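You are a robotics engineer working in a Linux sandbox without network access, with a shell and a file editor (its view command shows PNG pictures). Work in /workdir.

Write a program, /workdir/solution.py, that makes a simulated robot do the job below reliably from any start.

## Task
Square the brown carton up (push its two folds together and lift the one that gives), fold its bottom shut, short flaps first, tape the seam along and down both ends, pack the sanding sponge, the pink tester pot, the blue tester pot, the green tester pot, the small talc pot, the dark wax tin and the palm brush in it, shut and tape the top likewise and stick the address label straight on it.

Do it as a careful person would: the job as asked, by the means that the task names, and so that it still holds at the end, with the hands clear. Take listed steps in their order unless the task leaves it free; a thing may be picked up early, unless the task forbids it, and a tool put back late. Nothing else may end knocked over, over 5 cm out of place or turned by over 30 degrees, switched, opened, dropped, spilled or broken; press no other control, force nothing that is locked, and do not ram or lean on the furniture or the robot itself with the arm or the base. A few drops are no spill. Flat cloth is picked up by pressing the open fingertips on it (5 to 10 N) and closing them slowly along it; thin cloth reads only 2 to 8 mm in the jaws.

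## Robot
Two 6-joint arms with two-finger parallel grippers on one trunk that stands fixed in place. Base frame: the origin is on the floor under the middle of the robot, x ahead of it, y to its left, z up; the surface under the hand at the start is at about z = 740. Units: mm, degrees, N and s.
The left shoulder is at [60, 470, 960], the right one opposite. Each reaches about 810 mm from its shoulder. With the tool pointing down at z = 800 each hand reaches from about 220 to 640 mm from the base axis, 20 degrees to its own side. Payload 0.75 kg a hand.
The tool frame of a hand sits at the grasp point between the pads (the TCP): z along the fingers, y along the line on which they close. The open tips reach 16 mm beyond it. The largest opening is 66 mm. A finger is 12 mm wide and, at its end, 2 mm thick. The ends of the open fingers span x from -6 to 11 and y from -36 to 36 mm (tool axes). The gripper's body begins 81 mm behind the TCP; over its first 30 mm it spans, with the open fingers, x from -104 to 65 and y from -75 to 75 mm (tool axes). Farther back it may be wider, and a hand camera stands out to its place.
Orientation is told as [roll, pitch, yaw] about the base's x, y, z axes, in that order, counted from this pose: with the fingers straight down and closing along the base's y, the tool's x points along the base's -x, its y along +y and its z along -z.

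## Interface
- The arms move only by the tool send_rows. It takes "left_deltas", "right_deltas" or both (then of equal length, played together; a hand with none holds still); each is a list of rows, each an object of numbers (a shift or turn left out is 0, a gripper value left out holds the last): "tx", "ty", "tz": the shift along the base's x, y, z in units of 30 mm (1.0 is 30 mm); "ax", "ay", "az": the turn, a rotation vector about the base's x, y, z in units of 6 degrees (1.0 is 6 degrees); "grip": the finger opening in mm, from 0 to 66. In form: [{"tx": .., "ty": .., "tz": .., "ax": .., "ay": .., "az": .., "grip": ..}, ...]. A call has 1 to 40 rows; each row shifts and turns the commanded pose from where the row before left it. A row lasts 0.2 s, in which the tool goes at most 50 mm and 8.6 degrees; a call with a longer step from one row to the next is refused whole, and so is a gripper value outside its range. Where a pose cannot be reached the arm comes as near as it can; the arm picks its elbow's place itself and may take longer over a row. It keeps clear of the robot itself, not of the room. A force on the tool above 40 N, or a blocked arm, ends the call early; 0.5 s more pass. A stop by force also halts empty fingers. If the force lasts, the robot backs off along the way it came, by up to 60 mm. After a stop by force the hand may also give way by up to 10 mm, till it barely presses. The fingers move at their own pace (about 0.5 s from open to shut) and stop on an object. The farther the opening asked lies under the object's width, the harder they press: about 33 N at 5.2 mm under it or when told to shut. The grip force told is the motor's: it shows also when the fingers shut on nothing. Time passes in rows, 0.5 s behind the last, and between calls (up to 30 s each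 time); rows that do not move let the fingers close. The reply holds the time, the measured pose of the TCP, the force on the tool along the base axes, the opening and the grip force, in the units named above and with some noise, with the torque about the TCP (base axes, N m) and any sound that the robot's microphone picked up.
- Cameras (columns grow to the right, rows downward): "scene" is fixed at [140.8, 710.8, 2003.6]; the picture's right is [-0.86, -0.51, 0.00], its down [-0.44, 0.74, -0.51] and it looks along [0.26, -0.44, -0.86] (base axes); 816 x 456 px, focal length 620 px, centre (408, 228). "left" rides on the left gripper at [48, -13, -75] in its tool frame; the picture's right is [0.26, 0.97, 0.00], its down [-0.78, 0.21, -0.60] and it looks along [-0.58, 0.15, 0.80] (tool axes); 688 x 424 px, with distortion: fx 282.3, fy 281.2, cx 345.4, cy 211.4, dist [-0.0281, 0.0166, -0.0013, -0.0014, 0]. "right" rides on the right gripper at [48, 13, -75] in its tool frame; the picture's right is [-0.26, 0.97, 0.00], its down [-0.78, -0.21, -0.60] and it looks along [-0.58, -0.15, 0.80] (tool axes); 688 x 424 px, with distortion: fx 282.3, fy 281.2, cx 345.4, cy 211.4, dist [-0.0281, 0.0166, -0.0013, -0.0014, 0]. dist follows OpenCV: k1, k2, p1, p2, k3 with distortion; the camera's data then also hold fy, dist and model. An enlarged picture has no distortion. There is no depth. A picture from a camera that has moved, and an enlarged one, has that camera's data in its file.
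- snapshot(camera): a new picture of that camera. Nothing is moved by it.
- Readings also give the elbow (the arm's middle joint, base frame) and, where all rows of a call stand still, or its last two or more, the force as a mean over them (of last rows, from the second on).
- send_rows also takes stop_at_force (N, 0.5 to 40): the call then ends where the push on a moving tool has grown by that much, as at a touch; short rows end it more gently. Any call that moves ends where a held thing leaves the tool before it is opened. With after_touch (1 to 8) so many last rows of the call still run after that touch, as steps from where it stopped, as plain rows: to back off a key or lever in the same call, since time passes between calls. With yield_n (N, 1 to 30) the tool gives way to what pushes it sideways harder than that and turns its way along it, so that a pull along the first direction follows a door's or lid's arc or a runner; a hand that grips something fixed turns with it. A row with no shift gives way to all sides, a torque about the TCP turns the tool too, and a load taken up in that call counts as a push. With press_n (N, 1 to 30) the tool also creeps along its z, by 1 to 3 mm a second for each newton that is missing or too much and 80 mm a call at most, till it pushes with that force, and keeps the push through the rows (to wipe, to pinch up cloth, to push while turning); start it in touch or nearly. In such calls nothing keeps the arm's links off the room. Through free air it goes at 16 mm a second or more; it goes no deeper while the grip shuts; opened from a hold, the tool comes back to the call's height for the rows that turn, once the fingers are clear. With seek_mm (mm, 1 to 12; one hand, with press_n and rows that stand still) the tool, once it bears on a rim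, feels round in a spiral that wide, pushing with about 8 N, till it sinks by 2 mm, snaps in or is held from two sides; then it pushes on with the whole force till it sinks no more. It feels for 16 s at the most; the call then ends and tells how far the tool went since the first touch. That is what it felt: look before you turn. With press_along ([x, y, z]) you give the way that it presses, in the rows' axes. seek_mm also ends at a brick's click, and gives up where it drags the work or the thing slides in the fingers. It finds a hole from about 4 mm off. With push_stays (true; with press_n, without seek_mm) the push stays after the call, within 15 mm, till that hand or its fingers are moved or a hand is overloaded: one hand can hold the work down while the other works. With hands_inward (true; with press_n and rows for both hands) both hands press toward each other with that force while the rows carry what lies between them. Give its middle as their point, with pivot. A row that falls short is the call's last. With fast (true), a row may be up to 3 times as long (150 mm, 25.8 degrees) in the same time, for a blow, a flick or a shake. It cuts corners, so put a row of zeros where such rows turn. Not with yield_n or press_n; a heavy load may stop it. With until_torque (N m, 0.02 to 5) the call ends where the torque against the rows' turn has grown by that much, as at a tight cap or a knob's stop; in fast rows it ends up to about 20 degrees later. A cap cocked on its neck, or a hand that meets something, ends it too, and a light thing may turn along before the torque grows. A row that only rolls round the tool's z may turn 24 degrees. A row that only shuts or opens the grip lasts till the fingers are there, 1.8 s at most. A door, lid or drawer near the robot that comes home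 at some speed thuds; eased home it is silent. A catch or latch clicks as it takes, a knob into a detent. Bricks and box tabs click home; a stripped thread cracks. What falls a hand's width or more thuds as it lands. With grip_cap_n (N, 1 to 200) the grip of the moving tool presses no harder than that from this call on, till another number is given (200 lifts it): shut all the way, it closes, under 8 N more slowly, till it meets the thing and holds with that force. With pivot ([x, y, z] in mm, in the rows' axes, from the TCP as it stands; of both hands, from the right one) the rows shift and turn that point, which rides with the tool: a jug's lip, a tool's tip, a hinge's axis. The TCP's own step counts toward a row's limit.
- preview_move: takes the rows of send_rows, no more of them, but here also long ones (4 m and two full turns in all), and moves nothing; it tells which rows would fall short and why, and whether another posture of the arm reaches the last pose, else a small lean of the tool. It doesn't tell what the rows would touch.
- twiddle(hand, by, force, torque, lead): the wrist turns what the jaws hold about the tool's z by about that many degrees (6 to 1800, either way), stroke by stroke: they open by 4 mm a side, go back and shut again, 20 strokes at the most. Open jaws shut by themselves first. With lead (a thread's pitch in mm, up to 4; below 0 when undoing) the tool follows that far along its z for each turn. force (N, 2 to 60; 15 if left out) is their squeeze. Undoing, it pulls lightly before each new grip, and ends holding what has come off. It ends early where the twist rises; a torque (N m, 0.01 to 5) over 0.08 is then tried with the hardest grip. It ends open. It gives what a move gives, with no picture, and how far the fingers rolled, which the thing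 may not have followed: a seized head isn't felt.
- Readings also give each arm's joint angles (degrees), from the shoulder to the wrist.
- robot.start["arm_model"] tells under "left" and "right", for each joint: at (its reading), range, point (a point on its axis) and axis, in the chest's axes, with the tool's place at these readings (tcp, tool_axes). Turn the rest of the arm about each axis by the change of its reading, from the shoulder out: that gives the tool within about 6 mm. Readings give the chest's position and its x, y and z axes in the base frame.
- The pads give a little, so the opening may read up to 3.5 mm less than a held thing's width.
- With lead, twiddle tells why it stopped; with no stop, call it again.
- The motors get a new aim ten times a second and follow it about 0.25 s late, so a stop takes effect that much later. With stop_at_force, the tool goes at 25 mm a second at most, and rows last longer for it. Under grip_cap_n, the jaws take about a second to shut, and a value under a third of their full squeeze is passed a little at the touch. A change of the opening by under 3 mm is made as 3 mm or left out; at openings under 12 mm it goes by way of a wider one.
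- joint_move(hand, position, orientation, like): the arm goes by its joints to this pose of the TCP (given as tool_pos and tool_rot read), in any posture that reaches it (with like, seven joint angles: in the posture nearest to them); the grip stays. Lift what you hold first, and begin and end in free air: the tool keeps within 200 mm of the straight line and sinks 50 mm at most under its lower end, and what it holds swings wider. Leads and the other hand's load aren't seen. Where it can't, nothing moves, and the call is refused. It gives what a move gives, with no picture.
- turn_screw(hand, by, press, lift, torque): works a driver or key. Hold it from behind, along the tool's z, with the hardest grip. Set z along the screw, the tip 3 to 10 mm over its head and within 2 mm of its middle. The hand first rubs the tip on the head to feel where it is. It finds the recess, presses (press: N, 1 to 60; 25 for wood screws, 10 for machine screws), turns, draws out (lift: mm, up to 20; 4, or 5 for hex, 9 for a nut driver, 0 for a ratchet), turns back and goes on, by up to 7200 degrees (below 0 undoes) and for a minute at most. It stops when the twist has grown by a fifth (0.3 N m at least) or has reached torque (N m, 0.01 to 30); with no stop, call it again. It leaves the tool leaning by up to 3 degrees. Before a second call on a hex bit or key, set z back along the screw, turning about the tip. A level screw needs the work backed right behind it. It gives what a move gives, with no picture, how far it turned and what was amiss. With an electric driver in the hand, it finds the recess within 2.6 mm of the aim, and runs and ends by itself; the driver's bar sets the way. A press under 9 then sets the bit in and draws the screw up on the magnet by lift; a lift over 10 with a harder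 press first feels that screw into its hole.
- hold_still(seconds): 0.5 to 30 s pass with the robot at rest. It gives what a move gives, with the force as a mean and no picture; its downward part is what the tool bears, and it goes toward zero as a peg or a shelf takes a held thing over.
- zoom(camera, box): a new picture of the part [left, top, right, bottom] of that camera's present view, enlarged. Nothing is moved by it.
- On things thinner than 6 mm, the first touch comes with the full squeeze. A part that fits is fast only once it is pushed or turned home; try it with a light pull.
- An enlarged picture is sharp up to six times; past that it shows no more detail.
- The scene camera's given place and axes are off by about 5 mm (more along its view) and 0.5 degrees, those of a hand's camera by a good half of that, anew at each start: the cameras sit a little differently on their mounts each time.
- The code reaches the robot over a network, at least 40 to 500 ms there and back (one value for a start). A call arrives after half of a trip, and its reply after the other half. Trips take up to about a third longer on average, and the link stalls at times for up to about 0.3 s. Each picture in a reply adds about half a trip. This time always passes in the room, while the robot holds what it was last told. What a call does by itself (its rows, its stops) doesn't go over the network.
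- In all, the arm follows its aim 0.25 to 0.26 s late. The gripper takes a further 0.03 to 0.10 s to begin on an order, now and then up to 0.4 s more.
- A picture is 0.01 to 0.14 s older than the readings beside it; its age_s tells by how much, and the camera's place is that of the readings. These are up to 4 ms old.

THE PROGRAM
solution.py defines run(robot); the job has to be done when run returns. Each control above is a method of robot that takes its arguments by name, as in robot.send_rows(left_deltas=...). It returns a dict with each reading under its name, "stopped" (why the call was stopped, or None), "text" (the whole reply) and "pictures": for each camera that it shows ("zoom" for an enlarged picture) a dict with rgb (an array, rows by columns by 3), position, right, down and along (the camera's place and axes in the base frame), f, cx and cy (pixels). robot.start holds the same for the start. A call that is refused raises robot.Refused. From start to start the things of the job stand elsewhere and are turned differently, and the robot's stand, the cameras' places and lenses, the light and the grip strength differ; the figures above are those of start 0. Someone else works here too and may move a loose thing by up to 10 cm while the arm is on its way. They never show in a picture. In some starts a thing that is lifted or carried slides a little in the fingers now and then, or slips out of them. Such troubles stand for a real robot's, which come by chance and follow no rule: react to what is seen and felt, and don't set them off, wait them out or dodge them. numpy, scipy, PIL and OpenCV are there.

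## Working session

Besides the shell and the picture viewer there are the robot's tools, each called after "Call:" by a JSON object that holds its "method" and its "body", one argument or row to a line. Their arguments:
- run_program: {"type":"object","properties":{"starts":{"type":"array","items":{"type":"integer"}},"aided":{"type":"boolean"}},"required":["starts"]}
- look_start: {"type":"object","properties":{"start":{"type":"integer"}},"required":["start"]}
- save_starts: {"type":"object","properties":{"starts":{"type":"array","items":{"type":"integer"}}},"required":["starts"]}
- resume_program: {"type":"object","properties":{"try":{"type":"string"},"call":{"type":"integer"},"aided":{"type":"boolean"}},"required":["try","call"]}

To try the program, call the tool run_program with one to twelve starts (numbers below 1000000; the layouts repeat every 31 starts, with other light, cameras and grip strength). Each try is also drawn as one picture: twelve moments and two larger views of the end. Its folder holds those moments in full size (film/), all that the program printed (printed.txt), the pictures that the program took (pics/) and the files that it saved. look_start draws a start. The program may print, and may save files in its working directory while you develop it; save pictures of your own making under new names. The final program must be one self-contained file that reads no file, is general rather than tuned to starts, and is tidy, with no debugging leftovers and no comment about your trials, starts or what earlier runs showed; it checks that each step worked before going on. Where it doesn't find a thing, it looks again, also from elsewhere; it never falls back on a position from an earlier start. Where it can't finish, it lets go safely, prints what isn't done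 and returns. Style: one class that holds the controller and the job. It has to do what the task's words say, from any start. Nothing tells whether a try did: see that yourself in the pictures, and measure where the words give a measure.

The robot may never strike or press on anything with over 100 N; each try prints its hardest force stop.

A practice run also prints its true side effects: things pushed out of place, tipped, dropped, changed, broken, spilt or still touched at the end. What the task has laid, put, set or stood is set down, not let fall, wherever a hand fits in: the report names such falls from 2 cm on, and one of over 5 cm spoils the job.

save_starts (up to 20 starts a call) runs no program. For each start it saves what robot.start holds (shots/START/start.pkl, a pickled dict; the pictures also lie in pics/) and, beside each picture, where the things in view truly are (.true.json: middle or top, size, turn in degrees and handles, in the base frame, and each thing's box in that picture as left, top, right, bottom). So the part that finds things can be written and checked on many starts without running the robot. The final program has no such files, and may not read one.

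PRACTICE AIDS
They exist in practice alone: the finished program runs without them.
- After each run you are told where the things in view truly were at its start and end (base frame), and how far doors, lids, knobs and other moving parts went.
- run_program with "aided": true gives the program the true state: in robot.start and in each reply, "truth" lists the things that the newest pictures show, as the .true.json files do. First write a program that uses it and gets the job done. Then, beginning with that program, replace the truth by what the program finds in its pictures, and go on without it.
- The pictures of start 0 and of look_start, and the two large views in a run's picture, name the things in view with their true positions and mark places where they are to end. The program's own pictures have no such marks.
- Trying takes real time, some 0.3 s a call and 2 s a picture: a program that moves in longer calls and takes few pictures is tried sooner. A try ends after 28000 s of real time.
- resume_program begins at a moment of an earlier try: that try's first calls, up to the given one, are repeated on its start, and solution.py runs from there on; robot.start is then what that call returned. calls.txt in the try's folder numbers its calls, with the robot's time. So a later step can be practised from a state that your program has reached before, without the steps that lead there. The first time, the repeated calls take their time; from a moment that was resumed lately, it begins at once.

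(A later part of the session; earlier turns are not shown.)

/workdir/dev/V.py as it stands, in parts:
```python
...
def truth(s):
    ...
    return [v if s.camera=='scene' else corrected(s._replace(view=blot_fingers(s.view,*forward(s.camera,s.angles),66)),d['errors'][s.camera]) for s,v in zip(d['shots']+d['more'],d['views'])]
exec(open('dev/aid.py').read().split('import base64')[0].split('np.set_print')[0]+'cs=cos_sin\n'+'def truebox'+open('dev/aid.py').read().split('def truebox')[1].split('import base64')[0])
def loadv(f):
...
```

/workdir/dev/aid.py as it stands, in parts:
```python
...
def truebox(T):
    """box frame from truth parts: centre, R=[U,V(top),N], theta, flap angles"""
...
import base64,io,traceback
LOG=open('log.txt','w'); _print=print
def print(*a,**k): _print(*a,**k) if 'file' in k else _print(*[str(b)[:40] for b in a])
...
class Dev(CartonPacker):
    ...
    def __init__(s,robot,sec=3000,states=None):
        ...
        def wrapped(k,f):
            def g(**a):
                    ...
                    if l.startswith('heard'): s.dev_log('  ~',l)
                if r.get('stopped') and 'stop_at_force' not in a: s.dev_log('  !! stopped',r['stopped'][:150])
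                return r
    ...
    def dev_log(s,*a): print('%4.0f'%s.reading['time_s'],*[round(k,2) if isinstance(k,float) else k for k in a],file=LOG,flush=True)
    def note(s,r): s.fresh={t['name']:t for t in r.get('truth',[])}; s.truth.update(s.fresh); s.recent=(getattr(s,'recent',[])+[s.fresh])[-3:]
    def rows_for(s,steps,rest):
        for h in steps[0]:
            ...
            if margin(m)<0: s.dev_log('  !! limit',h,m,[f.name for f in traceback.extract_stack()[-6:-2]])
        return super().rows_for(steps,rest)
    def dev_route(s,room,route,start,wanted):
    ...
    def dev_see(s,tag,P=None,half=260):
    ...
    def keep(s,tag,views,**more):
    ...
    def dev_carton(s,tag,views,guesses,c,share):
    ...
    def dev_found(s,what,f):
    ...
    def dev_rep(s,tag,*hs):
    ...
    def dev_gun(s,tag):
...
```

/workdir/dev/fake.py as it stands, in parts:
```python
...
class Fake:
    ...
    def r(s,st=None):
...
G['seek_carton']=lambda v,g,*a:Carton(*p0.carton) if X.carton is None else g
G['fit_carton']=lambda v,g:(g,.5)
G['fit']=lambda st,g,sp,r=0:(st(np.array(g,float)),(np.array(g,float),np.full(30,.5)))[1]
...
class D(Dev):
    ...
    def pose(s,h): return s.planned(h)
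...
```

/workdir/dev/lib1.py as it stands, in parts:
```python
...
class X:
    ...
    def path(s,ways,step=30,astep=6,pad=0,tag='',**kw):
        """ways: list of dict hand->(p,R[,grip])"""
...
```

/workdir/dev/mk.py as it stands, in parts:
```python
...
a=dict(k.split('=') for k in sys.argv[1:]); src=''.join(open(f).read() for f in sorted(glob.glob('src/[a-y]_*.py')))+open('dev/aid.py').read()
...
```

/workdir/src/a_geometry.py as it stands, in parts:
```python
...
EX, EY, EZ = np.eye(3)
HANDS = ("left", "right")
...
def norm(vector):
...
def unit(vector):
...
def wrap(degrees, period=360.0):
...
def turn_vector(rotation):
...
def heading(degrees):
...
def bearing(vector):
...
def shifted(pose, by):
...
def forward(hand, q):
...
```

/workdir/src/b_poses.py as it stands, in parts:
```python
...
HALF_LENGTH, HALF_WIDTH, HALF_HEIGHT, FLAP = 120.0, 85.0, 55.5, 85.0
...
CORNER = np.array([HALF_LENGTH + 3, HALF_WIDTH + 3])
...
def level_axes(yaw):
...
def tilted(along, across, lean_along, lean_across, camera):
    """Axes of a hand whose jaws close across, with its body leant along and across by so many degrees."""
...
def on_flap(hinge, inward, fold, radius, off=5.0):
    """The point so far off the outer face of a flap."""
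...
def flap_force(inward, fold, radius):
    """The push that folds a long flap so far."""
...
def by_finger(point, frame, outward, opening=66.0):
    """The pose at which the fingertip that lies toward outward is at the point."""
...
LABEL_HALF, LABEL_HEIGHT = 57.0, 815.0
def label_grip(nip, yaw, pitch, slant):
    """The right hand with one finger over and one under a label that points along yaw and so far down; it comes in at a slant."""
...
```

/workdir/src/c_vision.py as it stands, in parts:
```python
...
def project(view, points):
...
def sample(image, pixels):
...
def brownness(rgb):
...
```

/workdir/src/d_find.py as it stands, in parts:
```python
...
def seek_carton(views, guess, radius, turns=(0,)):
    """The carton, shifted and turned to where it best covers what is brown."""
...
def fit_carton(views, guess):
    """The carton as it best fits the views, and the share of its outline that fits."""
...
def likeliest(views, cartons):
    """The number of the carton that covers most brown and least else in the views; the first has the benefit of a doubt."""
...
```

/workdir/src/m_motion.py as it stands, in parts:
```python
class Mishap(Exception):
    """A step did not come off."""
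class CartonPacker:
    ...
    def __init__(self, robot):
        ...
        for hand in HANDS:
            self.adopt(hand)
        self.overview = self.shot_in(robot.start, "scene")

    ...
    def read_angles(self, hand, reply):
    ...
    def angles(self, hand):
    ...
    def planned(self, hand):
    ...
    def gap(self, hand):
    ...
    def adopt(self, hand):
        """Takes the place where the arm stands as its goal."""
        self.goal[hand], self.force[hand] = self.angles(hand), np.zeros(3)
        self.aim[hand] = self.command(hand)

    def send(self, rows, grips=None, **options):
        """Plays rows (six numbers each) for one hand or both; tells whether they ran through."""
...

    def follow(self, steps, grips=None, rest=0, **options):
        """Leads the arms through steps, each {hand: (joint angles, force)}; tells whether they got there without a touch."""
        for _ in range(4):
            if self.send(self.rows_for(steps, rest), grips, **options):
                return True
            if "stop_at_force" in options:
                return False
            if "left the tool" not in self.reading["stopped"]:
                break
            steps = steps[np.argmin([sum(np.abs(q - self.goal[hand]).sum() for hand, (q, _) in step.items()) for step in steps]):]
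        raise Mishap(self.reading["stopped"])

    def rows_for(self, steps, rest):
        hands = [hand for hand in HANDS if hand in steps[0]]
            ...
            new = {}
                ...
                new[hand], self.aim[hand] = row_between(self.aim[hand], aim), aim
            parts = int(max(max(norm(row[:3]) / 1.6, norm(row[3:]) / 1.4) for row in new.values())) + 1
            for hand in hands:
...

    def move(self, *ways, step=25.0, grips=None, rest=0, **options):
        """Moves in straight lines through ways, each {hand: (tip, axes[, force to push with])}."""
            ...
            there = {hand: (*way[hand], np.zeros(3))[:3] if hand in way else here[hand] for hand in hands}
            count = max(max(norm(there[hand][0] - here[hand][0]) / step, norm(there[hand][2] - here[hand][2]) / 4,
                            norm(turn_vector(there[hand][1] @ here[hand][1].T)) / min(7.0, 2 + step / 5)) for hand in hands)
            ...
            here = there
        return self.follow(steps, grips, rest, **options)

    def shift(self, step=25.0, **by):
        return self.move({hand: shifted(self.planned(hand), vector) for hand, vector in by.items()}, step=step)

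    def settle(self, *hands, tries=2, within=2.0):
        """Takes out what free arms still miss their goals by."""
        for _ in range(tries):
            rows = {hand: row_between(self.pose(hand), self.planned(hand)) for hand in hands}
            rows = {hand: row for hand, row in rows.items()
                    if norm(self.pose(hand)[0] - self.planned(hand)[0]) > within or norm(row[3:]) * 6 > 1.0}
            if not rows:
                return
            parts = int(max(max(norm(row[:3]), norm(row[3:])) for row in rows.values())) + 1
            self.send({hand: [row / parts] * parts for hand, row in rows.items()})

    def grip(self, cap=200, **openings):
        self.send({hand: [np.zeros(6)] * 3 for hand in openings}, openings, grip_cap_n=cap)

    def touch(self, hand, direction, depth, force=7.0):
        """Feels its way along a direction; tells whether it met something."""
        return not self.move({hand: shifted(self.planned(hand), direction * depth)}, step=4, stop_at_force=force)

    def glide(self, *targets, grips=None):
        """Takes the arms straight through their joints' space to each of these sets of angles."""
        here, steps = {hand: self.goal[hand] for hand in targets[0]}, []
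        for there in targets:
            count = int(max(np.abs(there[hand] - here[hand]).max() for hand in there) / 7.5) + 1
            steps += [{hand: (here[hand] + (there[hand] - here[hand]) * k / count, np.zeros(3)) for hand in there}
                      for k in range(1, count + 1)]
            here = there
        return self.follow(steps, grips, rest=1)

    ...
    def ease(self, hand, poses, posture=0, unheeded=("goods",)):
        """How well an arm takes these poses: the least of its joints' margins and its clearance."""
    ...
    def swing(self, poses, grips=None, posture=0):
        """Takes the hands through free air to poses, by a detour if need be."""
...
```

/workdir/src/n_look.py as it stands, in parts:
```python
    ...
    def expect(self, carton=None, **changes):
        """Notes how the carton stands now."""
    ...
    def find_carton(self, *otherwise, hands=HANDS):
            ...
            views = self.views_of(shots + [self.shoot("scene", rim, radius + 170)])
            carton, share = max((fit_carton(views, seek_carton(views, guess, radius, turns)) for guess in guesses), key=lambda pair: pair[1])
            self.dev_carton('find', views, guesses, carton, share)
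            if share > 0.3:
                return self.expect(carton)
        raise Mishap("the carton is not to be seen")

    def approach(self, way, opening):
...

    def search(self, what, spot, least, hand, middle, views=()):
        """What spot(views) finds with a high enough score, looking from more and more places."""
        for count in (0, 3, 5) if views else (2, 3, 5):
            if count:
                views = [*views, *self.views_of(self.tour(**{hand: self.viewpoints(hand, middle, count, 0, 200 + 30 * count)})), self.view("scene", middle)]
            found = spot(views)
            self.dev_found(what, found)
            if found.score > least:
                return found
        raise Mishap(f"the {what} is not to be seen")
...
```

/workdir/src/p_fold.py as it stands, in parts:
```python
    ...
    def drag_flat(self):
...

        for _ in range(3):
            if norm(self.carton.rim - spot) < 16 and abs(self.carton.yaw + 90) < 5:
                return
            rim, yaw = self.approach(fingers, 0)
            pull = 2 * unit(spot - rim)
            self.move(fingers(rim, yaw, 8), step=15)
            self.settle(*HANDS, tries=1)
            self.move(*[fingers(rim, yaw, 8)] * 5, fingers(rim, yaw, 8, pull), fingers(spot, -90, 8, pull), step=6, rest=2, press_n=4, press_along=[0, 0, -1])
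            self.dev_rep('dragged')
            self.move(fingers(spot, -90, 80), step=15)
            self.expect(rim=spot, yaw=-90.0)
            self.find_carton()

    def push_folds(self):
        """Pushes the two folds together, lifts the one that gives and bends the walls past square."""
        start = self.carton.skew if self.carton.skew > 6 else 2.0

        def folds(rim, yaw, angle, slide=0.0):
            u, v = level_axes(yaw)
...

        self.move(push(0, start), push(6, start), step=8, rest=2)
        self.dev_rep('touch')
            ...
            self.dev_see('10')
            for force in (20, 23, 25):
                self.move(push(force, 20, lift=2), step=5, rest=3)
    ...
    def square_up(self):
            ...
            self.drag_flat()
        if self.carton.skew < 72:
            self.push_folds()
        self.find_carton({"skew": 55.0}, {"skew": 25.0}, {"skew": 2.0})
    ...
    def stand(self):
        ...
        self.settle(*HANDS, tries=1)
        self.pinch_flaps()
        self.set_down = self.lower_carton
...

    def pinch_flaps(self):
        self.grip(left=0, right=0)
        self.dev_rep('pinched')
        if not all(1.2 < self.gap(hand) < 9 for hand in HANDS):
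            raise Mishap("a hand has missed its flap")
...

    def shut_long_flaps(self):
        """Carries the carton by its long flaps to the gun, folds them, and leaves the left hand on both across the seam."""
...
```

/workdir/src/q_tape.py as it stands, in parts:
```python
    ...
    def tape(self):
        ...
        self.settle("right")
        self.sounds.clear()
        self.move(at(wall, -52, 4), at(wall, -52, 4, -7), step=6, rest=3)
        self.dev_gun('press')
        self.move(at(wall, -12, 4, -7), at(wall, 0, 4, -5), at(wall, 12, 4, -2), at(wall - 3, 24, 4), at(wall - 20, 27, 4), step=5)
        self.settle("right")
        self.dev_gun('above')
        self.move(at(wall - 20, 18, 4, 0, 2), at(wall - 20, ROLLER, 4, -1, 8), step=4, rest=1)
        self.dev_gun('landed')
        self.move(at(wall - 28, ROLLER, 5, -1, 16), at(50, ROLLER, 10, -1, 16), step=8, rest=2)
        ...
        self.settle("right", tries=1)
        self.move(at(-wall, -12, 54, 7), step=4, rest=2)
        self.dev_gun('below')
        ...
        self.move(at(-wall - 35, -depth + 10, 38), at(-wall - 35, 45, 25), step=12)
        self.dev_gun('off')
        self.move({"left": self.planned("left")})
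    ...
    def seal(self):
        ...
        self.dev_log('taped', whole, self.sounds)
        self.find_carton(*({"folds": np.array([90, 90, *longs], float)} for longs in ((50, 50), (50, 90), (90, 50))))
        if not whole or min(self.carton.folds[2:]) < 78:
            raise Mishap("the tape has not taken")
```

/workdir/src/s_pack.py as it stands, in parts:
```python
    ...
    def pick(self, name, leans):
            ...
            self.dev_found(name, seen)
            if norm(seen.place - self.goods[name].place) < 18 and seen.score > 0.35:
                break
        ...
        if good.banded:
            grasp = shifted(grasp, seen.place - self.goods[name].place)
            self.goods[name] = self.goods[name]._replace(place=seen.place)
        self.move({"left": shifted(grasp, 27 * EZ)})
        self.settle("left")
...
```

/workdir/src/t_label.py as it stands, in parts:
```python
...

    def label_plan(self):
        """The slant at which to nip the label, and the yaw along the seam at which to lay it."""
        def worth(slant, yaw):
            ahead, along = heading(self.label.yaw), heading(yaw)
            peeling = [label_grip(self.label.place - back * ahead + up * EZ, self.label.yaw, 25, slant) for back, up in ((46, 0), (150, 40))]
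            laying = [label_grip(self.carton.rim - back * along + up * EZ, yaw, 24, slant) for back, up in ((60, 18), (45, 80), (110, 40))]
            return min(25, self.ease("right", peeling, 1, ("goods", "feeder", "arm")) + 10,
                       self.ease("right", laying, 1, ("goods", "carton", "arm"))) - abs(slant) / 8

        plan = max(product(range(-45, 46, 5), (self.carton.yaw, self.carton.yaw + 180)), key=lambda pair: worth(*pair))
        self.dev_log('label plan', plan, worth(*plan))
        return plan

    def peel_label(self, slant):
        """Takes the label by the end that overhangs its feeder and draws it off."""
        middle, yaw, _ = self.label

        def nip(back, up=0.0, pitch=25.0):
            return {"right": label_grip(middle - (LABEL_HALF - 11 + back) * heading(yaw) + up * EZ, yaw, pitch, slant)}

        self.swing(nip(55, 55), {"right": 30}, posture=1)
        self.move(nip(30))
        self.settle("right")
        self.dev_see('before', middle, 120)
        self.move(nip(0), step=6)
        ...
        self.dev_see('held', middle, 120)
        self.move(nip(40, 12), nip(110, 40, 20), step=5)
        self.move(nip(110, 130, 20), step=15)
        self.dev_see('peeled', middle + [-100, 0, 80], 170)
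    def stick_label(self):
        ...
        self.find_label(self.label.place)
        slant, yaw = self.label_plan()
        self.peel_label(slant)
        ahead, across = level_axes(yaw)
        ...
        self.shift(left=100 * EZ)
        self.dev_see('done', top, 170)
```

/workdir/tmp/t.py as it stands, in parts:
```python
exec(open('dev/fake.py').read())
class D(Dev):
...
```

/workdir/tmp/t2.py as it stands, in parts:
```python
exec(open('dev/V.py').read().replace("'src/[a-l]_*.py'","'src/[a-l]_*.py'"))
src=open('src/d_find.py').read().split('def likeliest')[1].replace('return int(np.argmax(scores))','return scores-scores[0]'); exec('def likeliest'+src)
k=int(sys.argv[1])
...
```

View /workdir/tmp/m.png

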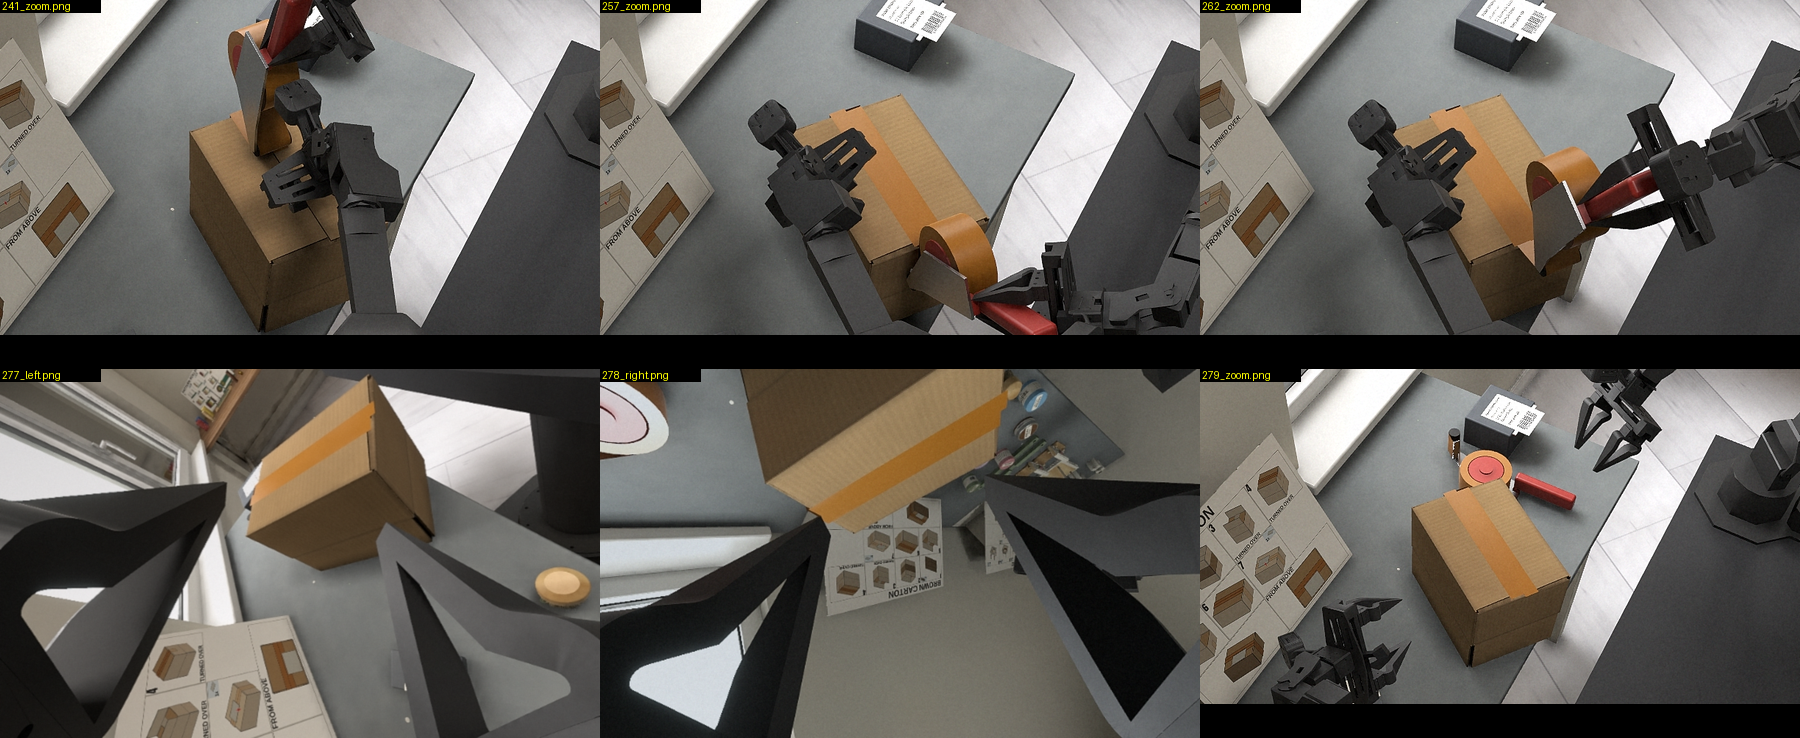

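```bash
cd /workdir; cat > dev/ed.py <<'E'
def sub(f,a,b):
    f='src/'+[k for k in __import__('os').listdir('src') if k.startswith(f+'_')][0] if len(f)==1 else f
    s=open(f).read(); assert s.count(a)==1,(f,s.count(a),a); open(f,'w').write(s.replace(a,b))
def between(f,a,b,new):
    """replace from the start of a up to (not including) b"""
    f='src/'+[k for k in __import__('os').listdir('src') if k.startswith(f+'_')][0] if len(f)==1 else f
    s=open(f).read(); assert s.count(a)==1,(f,s.count(a),a); i=s.index(a); j=s.index(b,i) if b else len(s); open(f,'w').write(s[:i]+new+s[j:])
E
python3 - <<'E'
import sys; sys.path.insert(0,'dev'); from ed import *
# motion
between('m','    def settle(self','    def grip(self','''    def settle(self, *hands, tries=2, within=2.0):
        """Takes out what free arms still miss their goals by."""
        for _ in range(tries):
            step = {}
            for hand in hands:
                (tip, tool), (wanted_tip, wanted_tool), aim = self.pose(hand), self.planned(hand), self.aim[hand]
                if norm(tip - wanted_tip) > within or norm(turn_vector(tool @ wanted_tool.T)) > 1.0:
                    self.aim[hand] = (aim[0] + tip - wanted_tip, tool @ wanted_tool.T @ aim[1])
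                    self.way[hand] = np.clip(self.way[hand] + (self.goal[hand] - self.angles(hand)) / 0.3, -1, 1)
                    step[hand] = (self.goal[hand], self.force[hand])
            if not step:
                return
            self.follow([step])

    def bear(self, hand, most):
        """Follows up a push, by so much at the most, till it meets something; tells how far that was."""
        direction, gone = unit(self.force[hand]), 0.0
        for _ in range(4):
            given = min((self.pose(hand)[0] - self.planned(hand)[0]) @ direction, most - gone)
            if given < 3:
                break
            self.move({hand: (*shifted(self.planned(hand), direction * given), self.force[hand])}, step=4, rest=1)
            gone += given
        return gone

''')
between('m','    def touch(self','    def glide','')
between('m','    def follow(self','    def rows_for','''    def follow(self, steps, grips=None, rest=0, **options):
        """Leads the arms through steps, each {hand: (joint angles, force)}; after a bump it goes on once, more slowly."""
        bumps = 0
        for _ in range(4):
            if self.send(self.rows_for(steps, rest, 1 + bumps), grips, **options) or "stop_at_force" in options:
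                return
            bumps += "left the tool" not in self.reading["stopped"]
            if bumps > 1:
                break
            steps = steps[np.argmin([sum(np.abs(q - self.goal[hand]).sum() for hand, (q, _) in step.items()) for step in steps]):]
        raise Mishap(self.reading["stopped"])

''')
sub('m','def rows_for(self, steps, rest):','def rows_for(self, steps, rest, slowness):')
sub('m','''parts = int(max(max(norm(row[:3]) / 1.6, norm(row[3:]) / 1.4) for row in new.values())) + 1''','''parts = int(slowness**2 * max(max(norm(row[:3]) / 1.6, norm(row[3:]) / 1.4) for row in new.values())) + slowness''')
sub('m','norm(there[hand][2] - here[hand][2]) / 4,','norm(there[hand][2] - here[hand][2]) / min(step / 2, 4),')
sub('m','        return self.follow(steps, grips, rest, **options)','        self.follow(steps, grips, rest, **options)')
sub('m','        return self.move({hand: shifted(self.planned(hand), vector)','        self.move({hand: shifted(self.planned(hand), vector)')
sub('m','        return self.follow(steps, grips, rest=1)','        self.follow(steps, grips, rest=1)')
sub('u','''            self.adopt(hand)
''','''            self.goal[hand], self.force[hand] = self.angles(hand), np.zeros(3)
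''')
# looking
sub('n','''            carton, share = max((fit_carton(views, seek_carton(views, guess, radius, turns)) for guess in guesses), key=lambda pair: pair[1])
''','''            fits = [fit_carton(views, seek_carton(views, guess, radius, turns)) for guess in guesses]
            carton, share = fits[likeliest(views, [carton for carton, _ in fits])]
''')
sub('n','''            if share > 0.3:
                return self.expect(carton)
''','''            if share > 0.3 - 0.03 * count:
                self.expect(carton)
                return views
''')
between('n','        for _ in range(3):\n            poses = way(','    def search','''        for _ in range(3):
            before, poses = self.carton, way(*self.carton[:2])
            self.swing(poses, dict.fromkeys(poses, opening))
            views = [self.view(hand) for hand in poses] + [self.view("scene", before.rim, 280)]
            (seen, share), (same, _) = (fit_carton(views, guess) for guess in (seek_carton(views, before, 120), before))
            self.dev_carton('approach', views, [before], seen, share)
            seen = (same, seen)[likeliest(views, [same, seen])]
            if norm(seen.rim - before.rim) < 15:
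                return before[:2]
            self.expect(seen)
            self.find_carton()
            if norm(self.carton.rim - before.rim) < 8:
                poses = way(*self.carton[:2])
                self.swing(poses, dict.fromkeys(poses, opening))
                return self.carton[:2]
        raise Mishap("the carton does not stay in its place")

''')
sub('n','''        for count in (0, 3, 5) if views else (2, 3, 5):''','''        found = None
        for count in (0, 3, 5) if views else (2, 3, 5):''')
sub('n','''            found = spot(views)
            self.dev_found(what, found)
            if found.score > least:
''','''            before, found = found, spot(views)
            self.dev_found(what, found)
            if found.score > least * (0.6 if before and norm(found.place - before.place) < 8 else 1):
''')
# pick
sub('s','''            if norm(seen.place - self.goods[name].place) < 18 and seen.score > 0.35:''','''            if norm(seen.place - self.goods[name].place) < 22 and seen.score > 0.2:''')
sub('s','''            grasp = shifted(grasp, seen.place - self.goods[name].place)
            self.goods[name] = self.goods[name]._replace(place=seen.place)
''','''            across, off = grasp[1][:, 1], seen.place - self.goods[name].place
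            off = off if grasp[1][2, 2] < -0.85 else across * (off @ across)
            grasp, self.goods[name] = shifted(grasp, off), self.goods[name]._replace(place=self.goods[name].place + off)
''')
# squaring
sub('p','''            self.move(fingers(spot, -90, 80), step=15)
''','''            self.move(fingers(spot, -90, 80), step=15)
            self.settle(*HANDS)
''')
sub('p','''        self.move(push(0, start), push(6, start), step=8, rest=2)''','''        self.move(push(0, start, lift=-2), push(6, start, lift=-2), step=3, rest=2)''')
sub('p','for force in (20, 23, 25):','for force in (20, 23, 24):')
sub('p','''        if self.carton.skew < 72:
            self.push_folds()''','''        if self.carton.skew < 65:
            self.push_folds()''')
sub('p','''        if self.carton.skew < 72:
            raise''','''        if self.carton.skew < 65:
            raise''')
between('p','    def shut_long_flaps',None,'''    def take_long_flaps(self, hands):
        """Takes hold of upright long flaps, the far one with the left hand; with both hands, carries the carton to the gun."""
        splays = np.clip(-self.carton.folds[2:], -30, 30)

        def hold(rim, yaw, radius=110.0, out=1.4):
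            (u, v), lean = level_axes(yaw), 20 + 0.2 * (radius - 32)
            poses = {"left": (rim + (HALF_WIDTH + out * splays[1]) * v - 45 * u + radius * EZ, tilted(-u, v, lean, 0, 1)),
                     "right": (rim - (HALF_WIDTH + out * splays[0]) * v + 58 * u + (radius + 15) * EZ, tilted(u, v, 20, 0, -1))}
            return {hand: poses[hand] for hand in hands}

        rim, yaw = self.approach(hold, 56)
        self.move(hold(rim, yaw, 60, 1.2), hold(rim, yaw, 32, 0.6), step=12)
        self.settle(*hands)
        self.pinch_flaps(*hands)
        if hands == HANDS:
            spot, new_yaw = self.taping_spot(rim[2])
            carrying = [hold(rim + (spot - rim) * share + 2 * EZ, yaw + (new_yaw - yaw) * share**0.6, 32, 0) for share in np.linspace(0, 1, 9)]
            self.move(hold(rim, yaw, 32, 0), *carrying, hold(spot, new_yaw, 32, 0), step=15)
            self.settle(*HANDS, tries=1)
            self.expect(rim=spot, yaw=new_yaw)
            self.dev_see('carried')
            self.grip(right=30)
            self.move({"right": hold(spot, new_yaw, 100, 0)["right"]}, step=15)

    def fold_long_flaps(self):
        """The right hand folds the near flap; the left, which holds the far one, folds that and takes over both."""
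        (rim, yaw, _, folds), holding = self.carton, self.planned("left")
        (u, v), first = level_axes(yaw), folds[2] if folds[2] > 30 else 0.0

        def near(fold, radius=70.0, off=3.0, effort=1.0):
            push = flap_force(v, fold, radius) * effort
            return {"right": (on_flap(rim - HALF_WIDTH * v + 20 * u, v, fold, radius, off), tilted(u, v, 25, -17, -1), push),
                    "left": (*holding, -v * (push @ v))}

        def far(fold, lean, radius, opening, effort=1.0):
            point = on_flap(rim + HALF_WIDTH * v - 45 * u, -v, fold, radius, 3)
            return {"left": (*by_finger(point, tilted(-u, v, 20, -lean, 1), v, opening), flap_force(-v, fold, radius) * effort)}

        clear = 20 + max(-folds[2], 0)
        self.swing({"right": near(0, 115, clear + 5)["right"][:2]}, {"right": 0})
        self.move(near(first, 70, clear, 0), step=15)
        self.settle("right")
        self.move(*(near(fold) for fold in np.linspace(first, 90, 7)), step=7)
        self.move({"right": (*self.planned("right"), -18 * EZ)}, step=6, rest=2)
        self.dev_see('pressed')
        self.move(far(20, 20, 32, 6, 0), far(35, 35, 32, 6, 0), step=8)
        self.grip(left=28)
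        self.move(far(25, 20, 70, 28, 0), step=12)
        self.move(*(far(fold, lean, 71, 28) for fold, lean in ((40, 15), (55, 10), (72, 5), (90, 0))), step=7)
        self.move({"left": (*self.planned("left"), -24 * EZ), "right": self.planned("right")}, step=6, rest=2)
        self.shift(right=80 * EZ + 30 * u - 40 * v)

    def press_long_flaps(self):
        """Presses both long flaps, which lean inward, down with the left hand's open fingers."""
        def above(rim, yaw, up=100.0, force=0.0):
            u, v = level_axes(yaw)
            return {"left": (rim - 45 * u + up * EZ, tilted(-u, v, 20, 0, 1), -force * EZ)}

        rim, yaw = self.approach(lambda rim, yaw: {"left": above(rim, yaw)["left"][:2]}, 66)
        self.settle("left")
        self.move(above(rim, yaw, 50), above(rim, yaw, 20, 12), step=6)
        self.move(above(rim, yaw, 3, 24), step=4, rest=2, grips={"left": 28})

    def shut_long_flaps(self):
        """Folds the long flaps and leaves the left hand on both, across the seam."""
        near, far = self.carton.folds[2:]
        if far > 30:
            self.press_long_flaps()
        else:
            self.take_long_flaps(HANDS if near < 30 else ("left",))
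            self.fold_long_flaps()
        self.dev_see('shut')
        self.dev_rep('shut')
        self.expect(folds=np.full(4, 90.0))
        self.find_carton({"folds": np.array([90, 90, 45.0, 90])}, {"folds": np.array([90, 90, 90, 45.0])}, hands=("right",))
        if min(self.carton.folds[2:]) < 68 or abs(self.pose("left")[0][2] - self.carton.rim[2] - 3) > 14:
            raise Mishap("the long flaps are not down")
''')
sub('p','''    def pinch_flaps(self):
        self.grip(left=0, right=0)
        self.dev_rep('pinched')
        if not all(1.2 < self.gap(hand) < 9 for hand in HANDS):''','''    def pinch_flaps(self, *hands):
        self.grip(**dict.fromkeys(hands, 0))
        self.dev_rep('pinched')
        if not all(1.2 < self.gap(hand) < 9 for hand in hands):''')
s=open('src/p_fold.py').read().replace('self.pinch_flaps()','self.pinch_flaps(*HANDS)'); open('src/p_fold.py','w').write(s)
# tape
between('q','        self.sounds.clear()','        self.dev_gun(\'above\')','''        self.sounds.clear()
        self.move(at(wall, -52, 4), at(wall, -52, 4, -7), step=5, rest=2)
        face = wall - self.bear("right", 16)
        self.dev_gun('press')
        self.move(at(face, -12, 4, -7), at(face, 0, 4, -5), at(face, 12, 4, -2), at(face - 3, 24, 4), at(face - 20, 27, 4), step=5)
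        self.settle("right")
        caught = "rip" in self.sounds
''')
between('q','        self.move(at(-wall, -12, 54, 7), step=4, rest=2)','        self.dev_gun(\'off\')','''        self.move(at(-wall, -12, 54, 7), step=4, rest=1)
        face = self.bear("right", 24) - wall
        self.dev_gun('below')
        self.move(at(face, -depth, 54, 7), step=5, rest=2)
        tip, tool = self.pose("right")
        depth += np.clip((tip + tool @ self.lever["right"] - top)[2] + depth, 0, 12)
        self.move(at(face, -depth, 54, 7), step=5, rest=1)
        face += self.bear("right", 10)
        self.dev_gun('down')
        whole = caught and "snap" not in self.sounds and self.sounds.count("rip") >= 6
        for out, lean in ((0, 48), (0, 43), (3, 38), (5, 33), (8, 28)):
            if "snap" not in self.sounds:
                self.move(at(face - out, -depth, lean, 4), step=5, rest=2)
                self.dev_log(' cut', lean)
        self.move(at(-wall - 35, -depth + 10, 38), step=8)
        whole = whole and "snap" in self.sounds
        self.move(at(-wall - 35, 45, 25), step=12)
''')
sub('q','''        self.find_carton(*({"folds": np.array([90, 90, *longs], float)} for longs in ((50, 50), (50, 90), (90, 50))))
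        if not whole or min(self.carton.folds[2:]) < 78:''','''        views = self.find_carton(*({"folds": np.array([90, 90, *longs], float)} for longs in ((50, 50), (50, 90), (90, 50))))
        self.dev_log('tape seen', tape_seen(views, self.carton))
        if not whole or min(self.carton.folds[2:]) < 70:''')
open('src/d_find.py','a').write('''

def tape_seen(views, carton):
    """How much more orange than the card beside it the seam is, and the middle of either end; nan for what no view shows."""
    top, (u, v) = carton.rim + 3.5 * EZ, level_axes(carton.yaw)
    faces = [(EZ, top + np.outer(np.linspace(-110, 110, 12), u))]
    faces += [(end * u, top + end * CORNER[0] * u - np.outer(np.linspace(14, 36, 6), EZ)) for end in (-1, 1)]
    found = []
    for normal, points in faces:
        gains = []
        for view in views:
            strip, *beside = (brownness(sample(view.rgb, project(view, points + aside * v))) for aside in (0, -55, 55))
            shown = np.minimum(strip, np.max(beside, axis=0)) > 0.08
            if unit(view.eye - points[0]) @ normal > 0.2 and shown.mean() > 0.6:
                gains.append(np.median((strip - np.max(beside, axis=0))[shown]))
        found.append(max(gains, default=np.nan))
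    return np.array(found)
''')
# label
between('t','    def label_plan','        self.dev_see(\'before\'','''    def label_plan(self):
        """The pitch and slant at which to nip the label, and the yaw along the seam at which to lay it."""
        def worth(pitch, slant, yaw):
            ahead, along = heading(self.label.yaw), heading(yaw)
            peeling = [label_grip(self.label.place - back * ahead + up * EZ, self.label.yaw, pitch, slant) for back, up in ((66, 0), (120, 70))]
            laying = [label_grip(self.carton.rim - back * along + up * EZ, yaw, 24, slant) for back, up in ((60, 18), (45, 80), (110, 40))]
            return min(25, self.ease("right", peeling, 1, ("goods", "feeder", "arm")) + 10,
                       self.ease("right", laying, 1, ("goods", "carton", "arm"))) - abs(slant) / 8 - pitch / 3

        plan = max(product((25, 32, 39, 46), range(-45, 46, 5), (self.carton.yaw, self.carton.yaw + 180)), key=lambda plan: worth(*plan))
        self.dev_log('label plan', plan, worth(*plan))
        return plan

    def peel_label(self, pitch, slant):
        """Takes the label by the end that overhangs its feeder and draws it off."""
        middle, yaw, _ = self.label

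        def nip(back, up=0.0):
            return {"right": label_grip(middle - (LABEL_HALF - 11 + back) * heading(yaw) + up * EZ, yaw, pitch, slant)}

        self.swing(nip(45, 60), {"right": 30}, posture=1)
        self.move(nip(28), step=15)
        self.settle("right")
''')
sub('t','''        self.move(nip(40, 12), nip(110, 40, 20), step=5)
        self.move(nip(110, 130, 20), step=15)''','''        self.move(nip(35, 18), nip(75, 70), step=5)
        self.move(nip(75, 140), step=12)''')
sub('t','''        slant, yaw = self.label_plan()
        self.peel_label(slant)''','''        pitch, slant, yaw = self.label_plan()
        self.peel_label(pitch, slant)''')
sub('t','''        self.dev_see('done', top, 170)
''','''        self.dev_see('done', top, 170)
        self.dev_label(self.find_carton())
''')
# aid: trace
sub('dev/aid.py','''                if r.get('stopped') and 'stop_at_force' not in a:''','''                if k=='send_rows': s.trace(r,a)
                if r.get('stopped') and 'stop_at_force' not in a:''')
sub('dev/aid.py','''    def rows_for(s,steps,rest):''','''    def trace(s,r,a):
        who=[f for f in traceback.extract_stack()[:-2] if f.name not in('send','follow','move','glide','persist','work','run','shift')][-2:]
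        t=f"{s.calls} {r['time_s']:.0f} "+'/'.join(f.name[:14] for f in who)+f":{who[-1].lineno} n{len(a.get('left_deltas') or a.get('right_deltas'))}"
        for h in HANDS:
            if h+'_deltas' in a:
                q=s.read_angles(h,r)+s.errors[h][6:]; p=forward(h,q)[0]
                t+=f" | {h[0]} {p.round()} e{(p-s.planned(h)[0]).round()} F{np.round(r[h+'_contact_force'])} g{r[h+'_finger_gap']:.0f}"
        print(t.replace('.','').replace('  ',' ').replace('[ ','['),r['stopped'][:60] if r['stopped'] else '',file=TRACE,flush=True)
    def dev_label(s,views):
        s.keep('label',views,got=tuple(s.carton),guesses=[]); t=s.truth.get('address label'); c=truebox(s.truth)
        if t and c: s.dev_log(' label on top',((t['centre']-c[0])@c[1]).round(),'yaw',wrap(t['yaw']-bearing(c[1][:,0]),90),'tilt',t.get('tilt'))
    def rows_for(s,steps,*rest):''')
sub('dev/aid.py','super().rows_for(steps,rest)','super().rows_for(steps,*rest)')
sub('dev/aid.py',"LOG=open('log.txt','w');","LOG=open('log.txt','w'); TRACE=open('trace.txt','w');")
sub('dev/aid.py',"[1,93])","[1,93,cv2.IMWRITE_JPEG_SAMPLING_FACTOR,cv2.IMWRITE_JPEG_SAMPLING_FACTOR_444])")
sub('dev/fake.py',"G['fit_carton']=","G['likeliest']=lambda *a:0\nG['fit_carton']=")
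E
cat > dev/dry.sh <<'E'
#!/bin/bash
(timeout 300 python3 dev/fake.py $1 2>&1 | grep -v -e taped -e 'tape seen' | cut -c1-200 > tmp/o0.txt) & timeout 300 python3 dev/fake.py $2 2>&1 | grep -v -e taped -e 'tape seen' | cut -c1-200 > tmp/o19.txt; wait; cat tmp/o0.txt tmp/o19.txt | sed 's/[0-9.]* [0-9]* [a-z ]*; //g'
E
chmod +x dev/dry.sh; python3 dev/mk.py sec=2200 fails=5; dev/dry.sh 6 19
cat > tmp/t3.py <<'E'
exec(open('dev/V.py').read())
for f in ('runs/079_start0/v016_find.pkl','runs/079_start0/v017_approach.pkl','runs/079_start9/v014_find.pkl'):
    d=loadv(f); print(tape_seen(d['views'],d['got']))
E
python3 tmp/t3.py
```

```text
 113 relocate palm brush [396. 178. 783.] [343.  229.2 783. ] 37.28380738371489
 195 tilt 48 4.4434084392896125
 326 taping spot 370 -70 -35 35.661799200777786
Trouble: the tape has not taken
 480 !! LET GO Mishap: the tape has not taken ['seal']
Trouble: the tape has not taken
 616 !! LET GO Mishap: the tape has not taken ['seal']
Traceback (most recent call last):
  File "<string>", line 1908, in persist
  File "<string>", line 1624, in seal
Mishap: the tape has not taken

During handling of the above exception, another exception occurred:

Traceback (most recent call last):
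  File "/workdir/dev/fake.py", line 40, in <module>
    X=D(Fake(),900); X.work(); G['_print']('END',X.reading['time_s'],'calls',X.calls,'pics',X.npic,'cpu',time.process_time())
                     ~~~~~~^^
  File "<string>", line 1924, in work
  File "<string>", line 2000, in persist
  File "<string>", line 1913, in persist
  File "<string>", line 2002, in let_go
AssertionError: too many troubles
 107 relocate sanding sponge [485. 250. 765.] [403.  465.2 765. ] 38.84832899522731
 132 relocate pink tester pot [224. 267. 784.] [319.  525.2 784. ] 34.80712917159519
 156 relocate green tester pot [542. -66. 784.] [451.  285.2 784. ] 28.27414681594709
 182 relocate dark wax tin [324. 304. 766.] [247.  477.2 766. ] 28.566240617940643
 266 tilt 52 -29.542706720115348
 276   !! limit right [ 32.2  53.   30.2  49.6 128.2  43.2] ['persist', 'persist', 'stand', 'move']
 282   !! limit right [ 32.2  52.8  31.4  49.  127.6  42.3] ['persist', 'stand', 'lower_carton', 'move']
 388 taping spot 390 -50 -30 37.46118482093381
Trouble: the tape has not taken
 541 !! LET GO Mishap: the tape has not taken ['seal']
Trouble: the tape has not taken
 677 !! LET GO Mishap: the tape has not taken ['seal']
Traceback (most recent call last):
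  File "<string>", line 1908, in persist
  File "<string>", line 1624, in seal
Mishap: the tape has not taken

During handling of the above exception, another exception occurred:

Traceback (most recent call last):
  File "/workdir/dev/fake.py", line 40, in <module>
    X=D(Fake(),900); X.work(); G['_print']('END',X.reading['time_s'],'calls',X.calls,'pics',X.npic,'cpu',time.process_time())
                     ~~~~~~^^
  File "<string>", line 1924, in work
  File "<string>", line 2000, in persist
  File "<string>", line 1913, in persist
  File "<string>", line 2002, in let_go
AssertionError: too many troubles
[ 0.19 -0.     nan]
[nan -0. nan]
[0.01 0.    nan]
```

```bash
cd /workdir && ls && wc -l src/*.py dev/*.py && cat dev/dry.sh && cat dev/fake.py
```

```text
dev
pics
runs
shots
solution.py
src
start0
tmp
   181 src/a_geometry.py
   145 src/b_poses.py
   224 src/c_vision.py
   175 src/d_find.py
   217 src/m_motion.py
   203 src/n_look.py
    58 src/o_plan.py
   276 src/p_fold.py
   145 src/q_tape.py
    31 src/r_turn.py
   163 src/s_pack.py
    69 src/t_label.py
    45 src/u_job.py
     1 dev/L.py
    36 dev/V.py
   123 dev/aid.py
    74 dev/aid_old.py
    26 dev/an1.py
    32 dev/an2.py
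    12 dev/at.py
    13 dev/cal1.py
    56 dev/cal2.py
     9 dev/e.py
    28 dev/e1.py
     7 dev/ed.py
    40 dev/fake.py
    13 dev/gun.py
    39 dev/kin.py
    29 dev/lay.py
    62 dev/lib0.py
   167 dev/lib1.py
    10 dev/mk.py
    21 dev/mont.py
    85 dev/ops.py
    14 dev/ortho.py
    51 dev/sq.py
  2880 total
#!/bin/bash
(timeout 300 python3 dev/fake.py $1 2>&1 | grep -v -e taped -e 'tape seen' | cut -c1-200 > tmp/o0.txt) & timeout 300 python3 dev/fake.py $2 2>&1 | grep -v -e taped -e 'tape seen' | cut -c1-200 > tmp/o19.txt; wait; cat tmp/o0.txt tmp/o19.txt | sed 's/[0-9.]* [0-9]* [a-z ]*; //g'
"""dry run with a kinematic robot and perfect 'vision': catches code errors, limits, route problems, and counts sim time"""
import sys,os; sys.path.insert(0,'dev'); S=int(sys.argv[1]); import pickle
start=pickle.load(open(f'shots/{S}/start.pkl','rb')); ns={}; sys.argv=['x']; exec(open('tmp/plan.py').read().split("if __name__")[0],ns); p0=ns['P'](S)
src=open('solution.py').read(); os.makedirs('tmp/fake',exist_ok=True); os.chdir('tmp/fake'); G={}; exec(src,G); globals().update(G)
class Fake:
    Refused=KeyboardInterrupt
    def __init__(s):
        s.q={h:np.delete(start[h+'_joint angles'],2) for h in HANDS}; s.cmd={h:forward(h,s.q[h]+SAG) for h in HANDS}; s.g=dict.fromkeys(HANDS,66); s.t=0; s.start={**s.r(),'pictures':start['pictures']}
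    def r(s,st=None):
        d=dict(text='heard: rip, rip, rip',time_s=round(s.t,1),stopped=st)
        for h in HANDS:
            q=s.q[h]; p,R=forward(h,q); d[h+'_tool_pos']=p-R[:,2]*16; d[h+'_tool_rot']=Rotation.from_matrix(R@DOWN).as_euler('xyz',degrees=True); d[h+'_joint angles']=np.insert(q,2,0); d[h+'_finger_gap']=s.g[h]; d[h+'_contact_force']=[0,0,0]
        return d
    def send_rows(s,**k):
        for h in HANDS:
            assert len(k.get(h+'_deltas',[]))<=40
            for r in k.get(h+'_deltas',[]):
                assert norm([r[a] for a in('tx','ty','tz')])*30<=50 and norm([r[a] for a in('ax','ay','az')])*6<=8.6 and 0<=r.get('grip',0)<=66
                p,R=s.cmd[h]; R2=turn([6*r.get(a,0) for a in('ax','ay','az')])@R; p=p-R[:,2]*16+np.array([30*r.get(a,0) for a in('tx','ty','tz')])+R2[:,2]*16; s.cmd[h]=(p,R2); s.q[h]=inverse(h,s.cmd[h],s.q[h]+SAG)-SAG
                if 'grip' in r:
                    import inspect; names=[f.function for f in inspect.stack(0)]; s.g[h]=max(45 if 'pick' in names else 18 if 'take_gun' in names else 3,r['grip'])
        s.t+=.8+.2*len(k.get('left_deltas') or k.get('right_deltas')); return s.r()
    def hold_still(s,seconds): s.t+=seconds; return s.r()
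    def snapshot(s,camera): s.t+=.3; return {**s.r(),'pictures':{camera:start['pictures'][camera]}}
    def zoom(s,camera,box): assert box[0]>=0 and box[2]<=816 and box[3]<=456; return {**s.r(),'pictures':{'zoom':start['pictures'][camera]}}
G['seek_carton']=lambda v,g,*a:Carton(*p0.carton) if X.carton is None else g
G['likeliest']=lambda *a:0
G['fit_carton']=lambda v,g:(g,.5)
G['fit']=lambda st,g,sp,r=0:(st(np.array(g,float)),(np.array(g,float),np.full(30,.5)))[1]
G['spot_gun']=G['fit_gun']=lambda *a:Found(*p0.gun); G['spot_label']=lambda *a:Found(*p0.label); G['spot_leaflet']=lambda *a:Found(*p0.leaflet)
G['spot_good']=lambda n,*a:Found(*X.goods.get(n,p0.goods.get(n,(np.array([400,500,783.]),0,1))))
class D(Dev):
    SEE=0; MAXFAIL=2
    def keep(s,*a,**k): pass
    def dev_mark(s,*a): pass
    def dev_calibration(s,*a): pass
    def dev_log(s,*a):
        if str(a[0]).startswith(('===','  !!','!!','tilt','relo','tap','label')): G['_print']('%4.0f'%s.reading['time_s'],*a) if not str(a[0]).startswith('===') else G['_print'](s.reading['time_s'],a[0][4:14],end='; ')
    def pose(s,h): return s.planned(h)
X=D(Fake(),900); X.work(); G['_print']('END',X.reading['time_s'],'calls',X.calls,'pics',X.npic,'cpu',time.process_time())
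```

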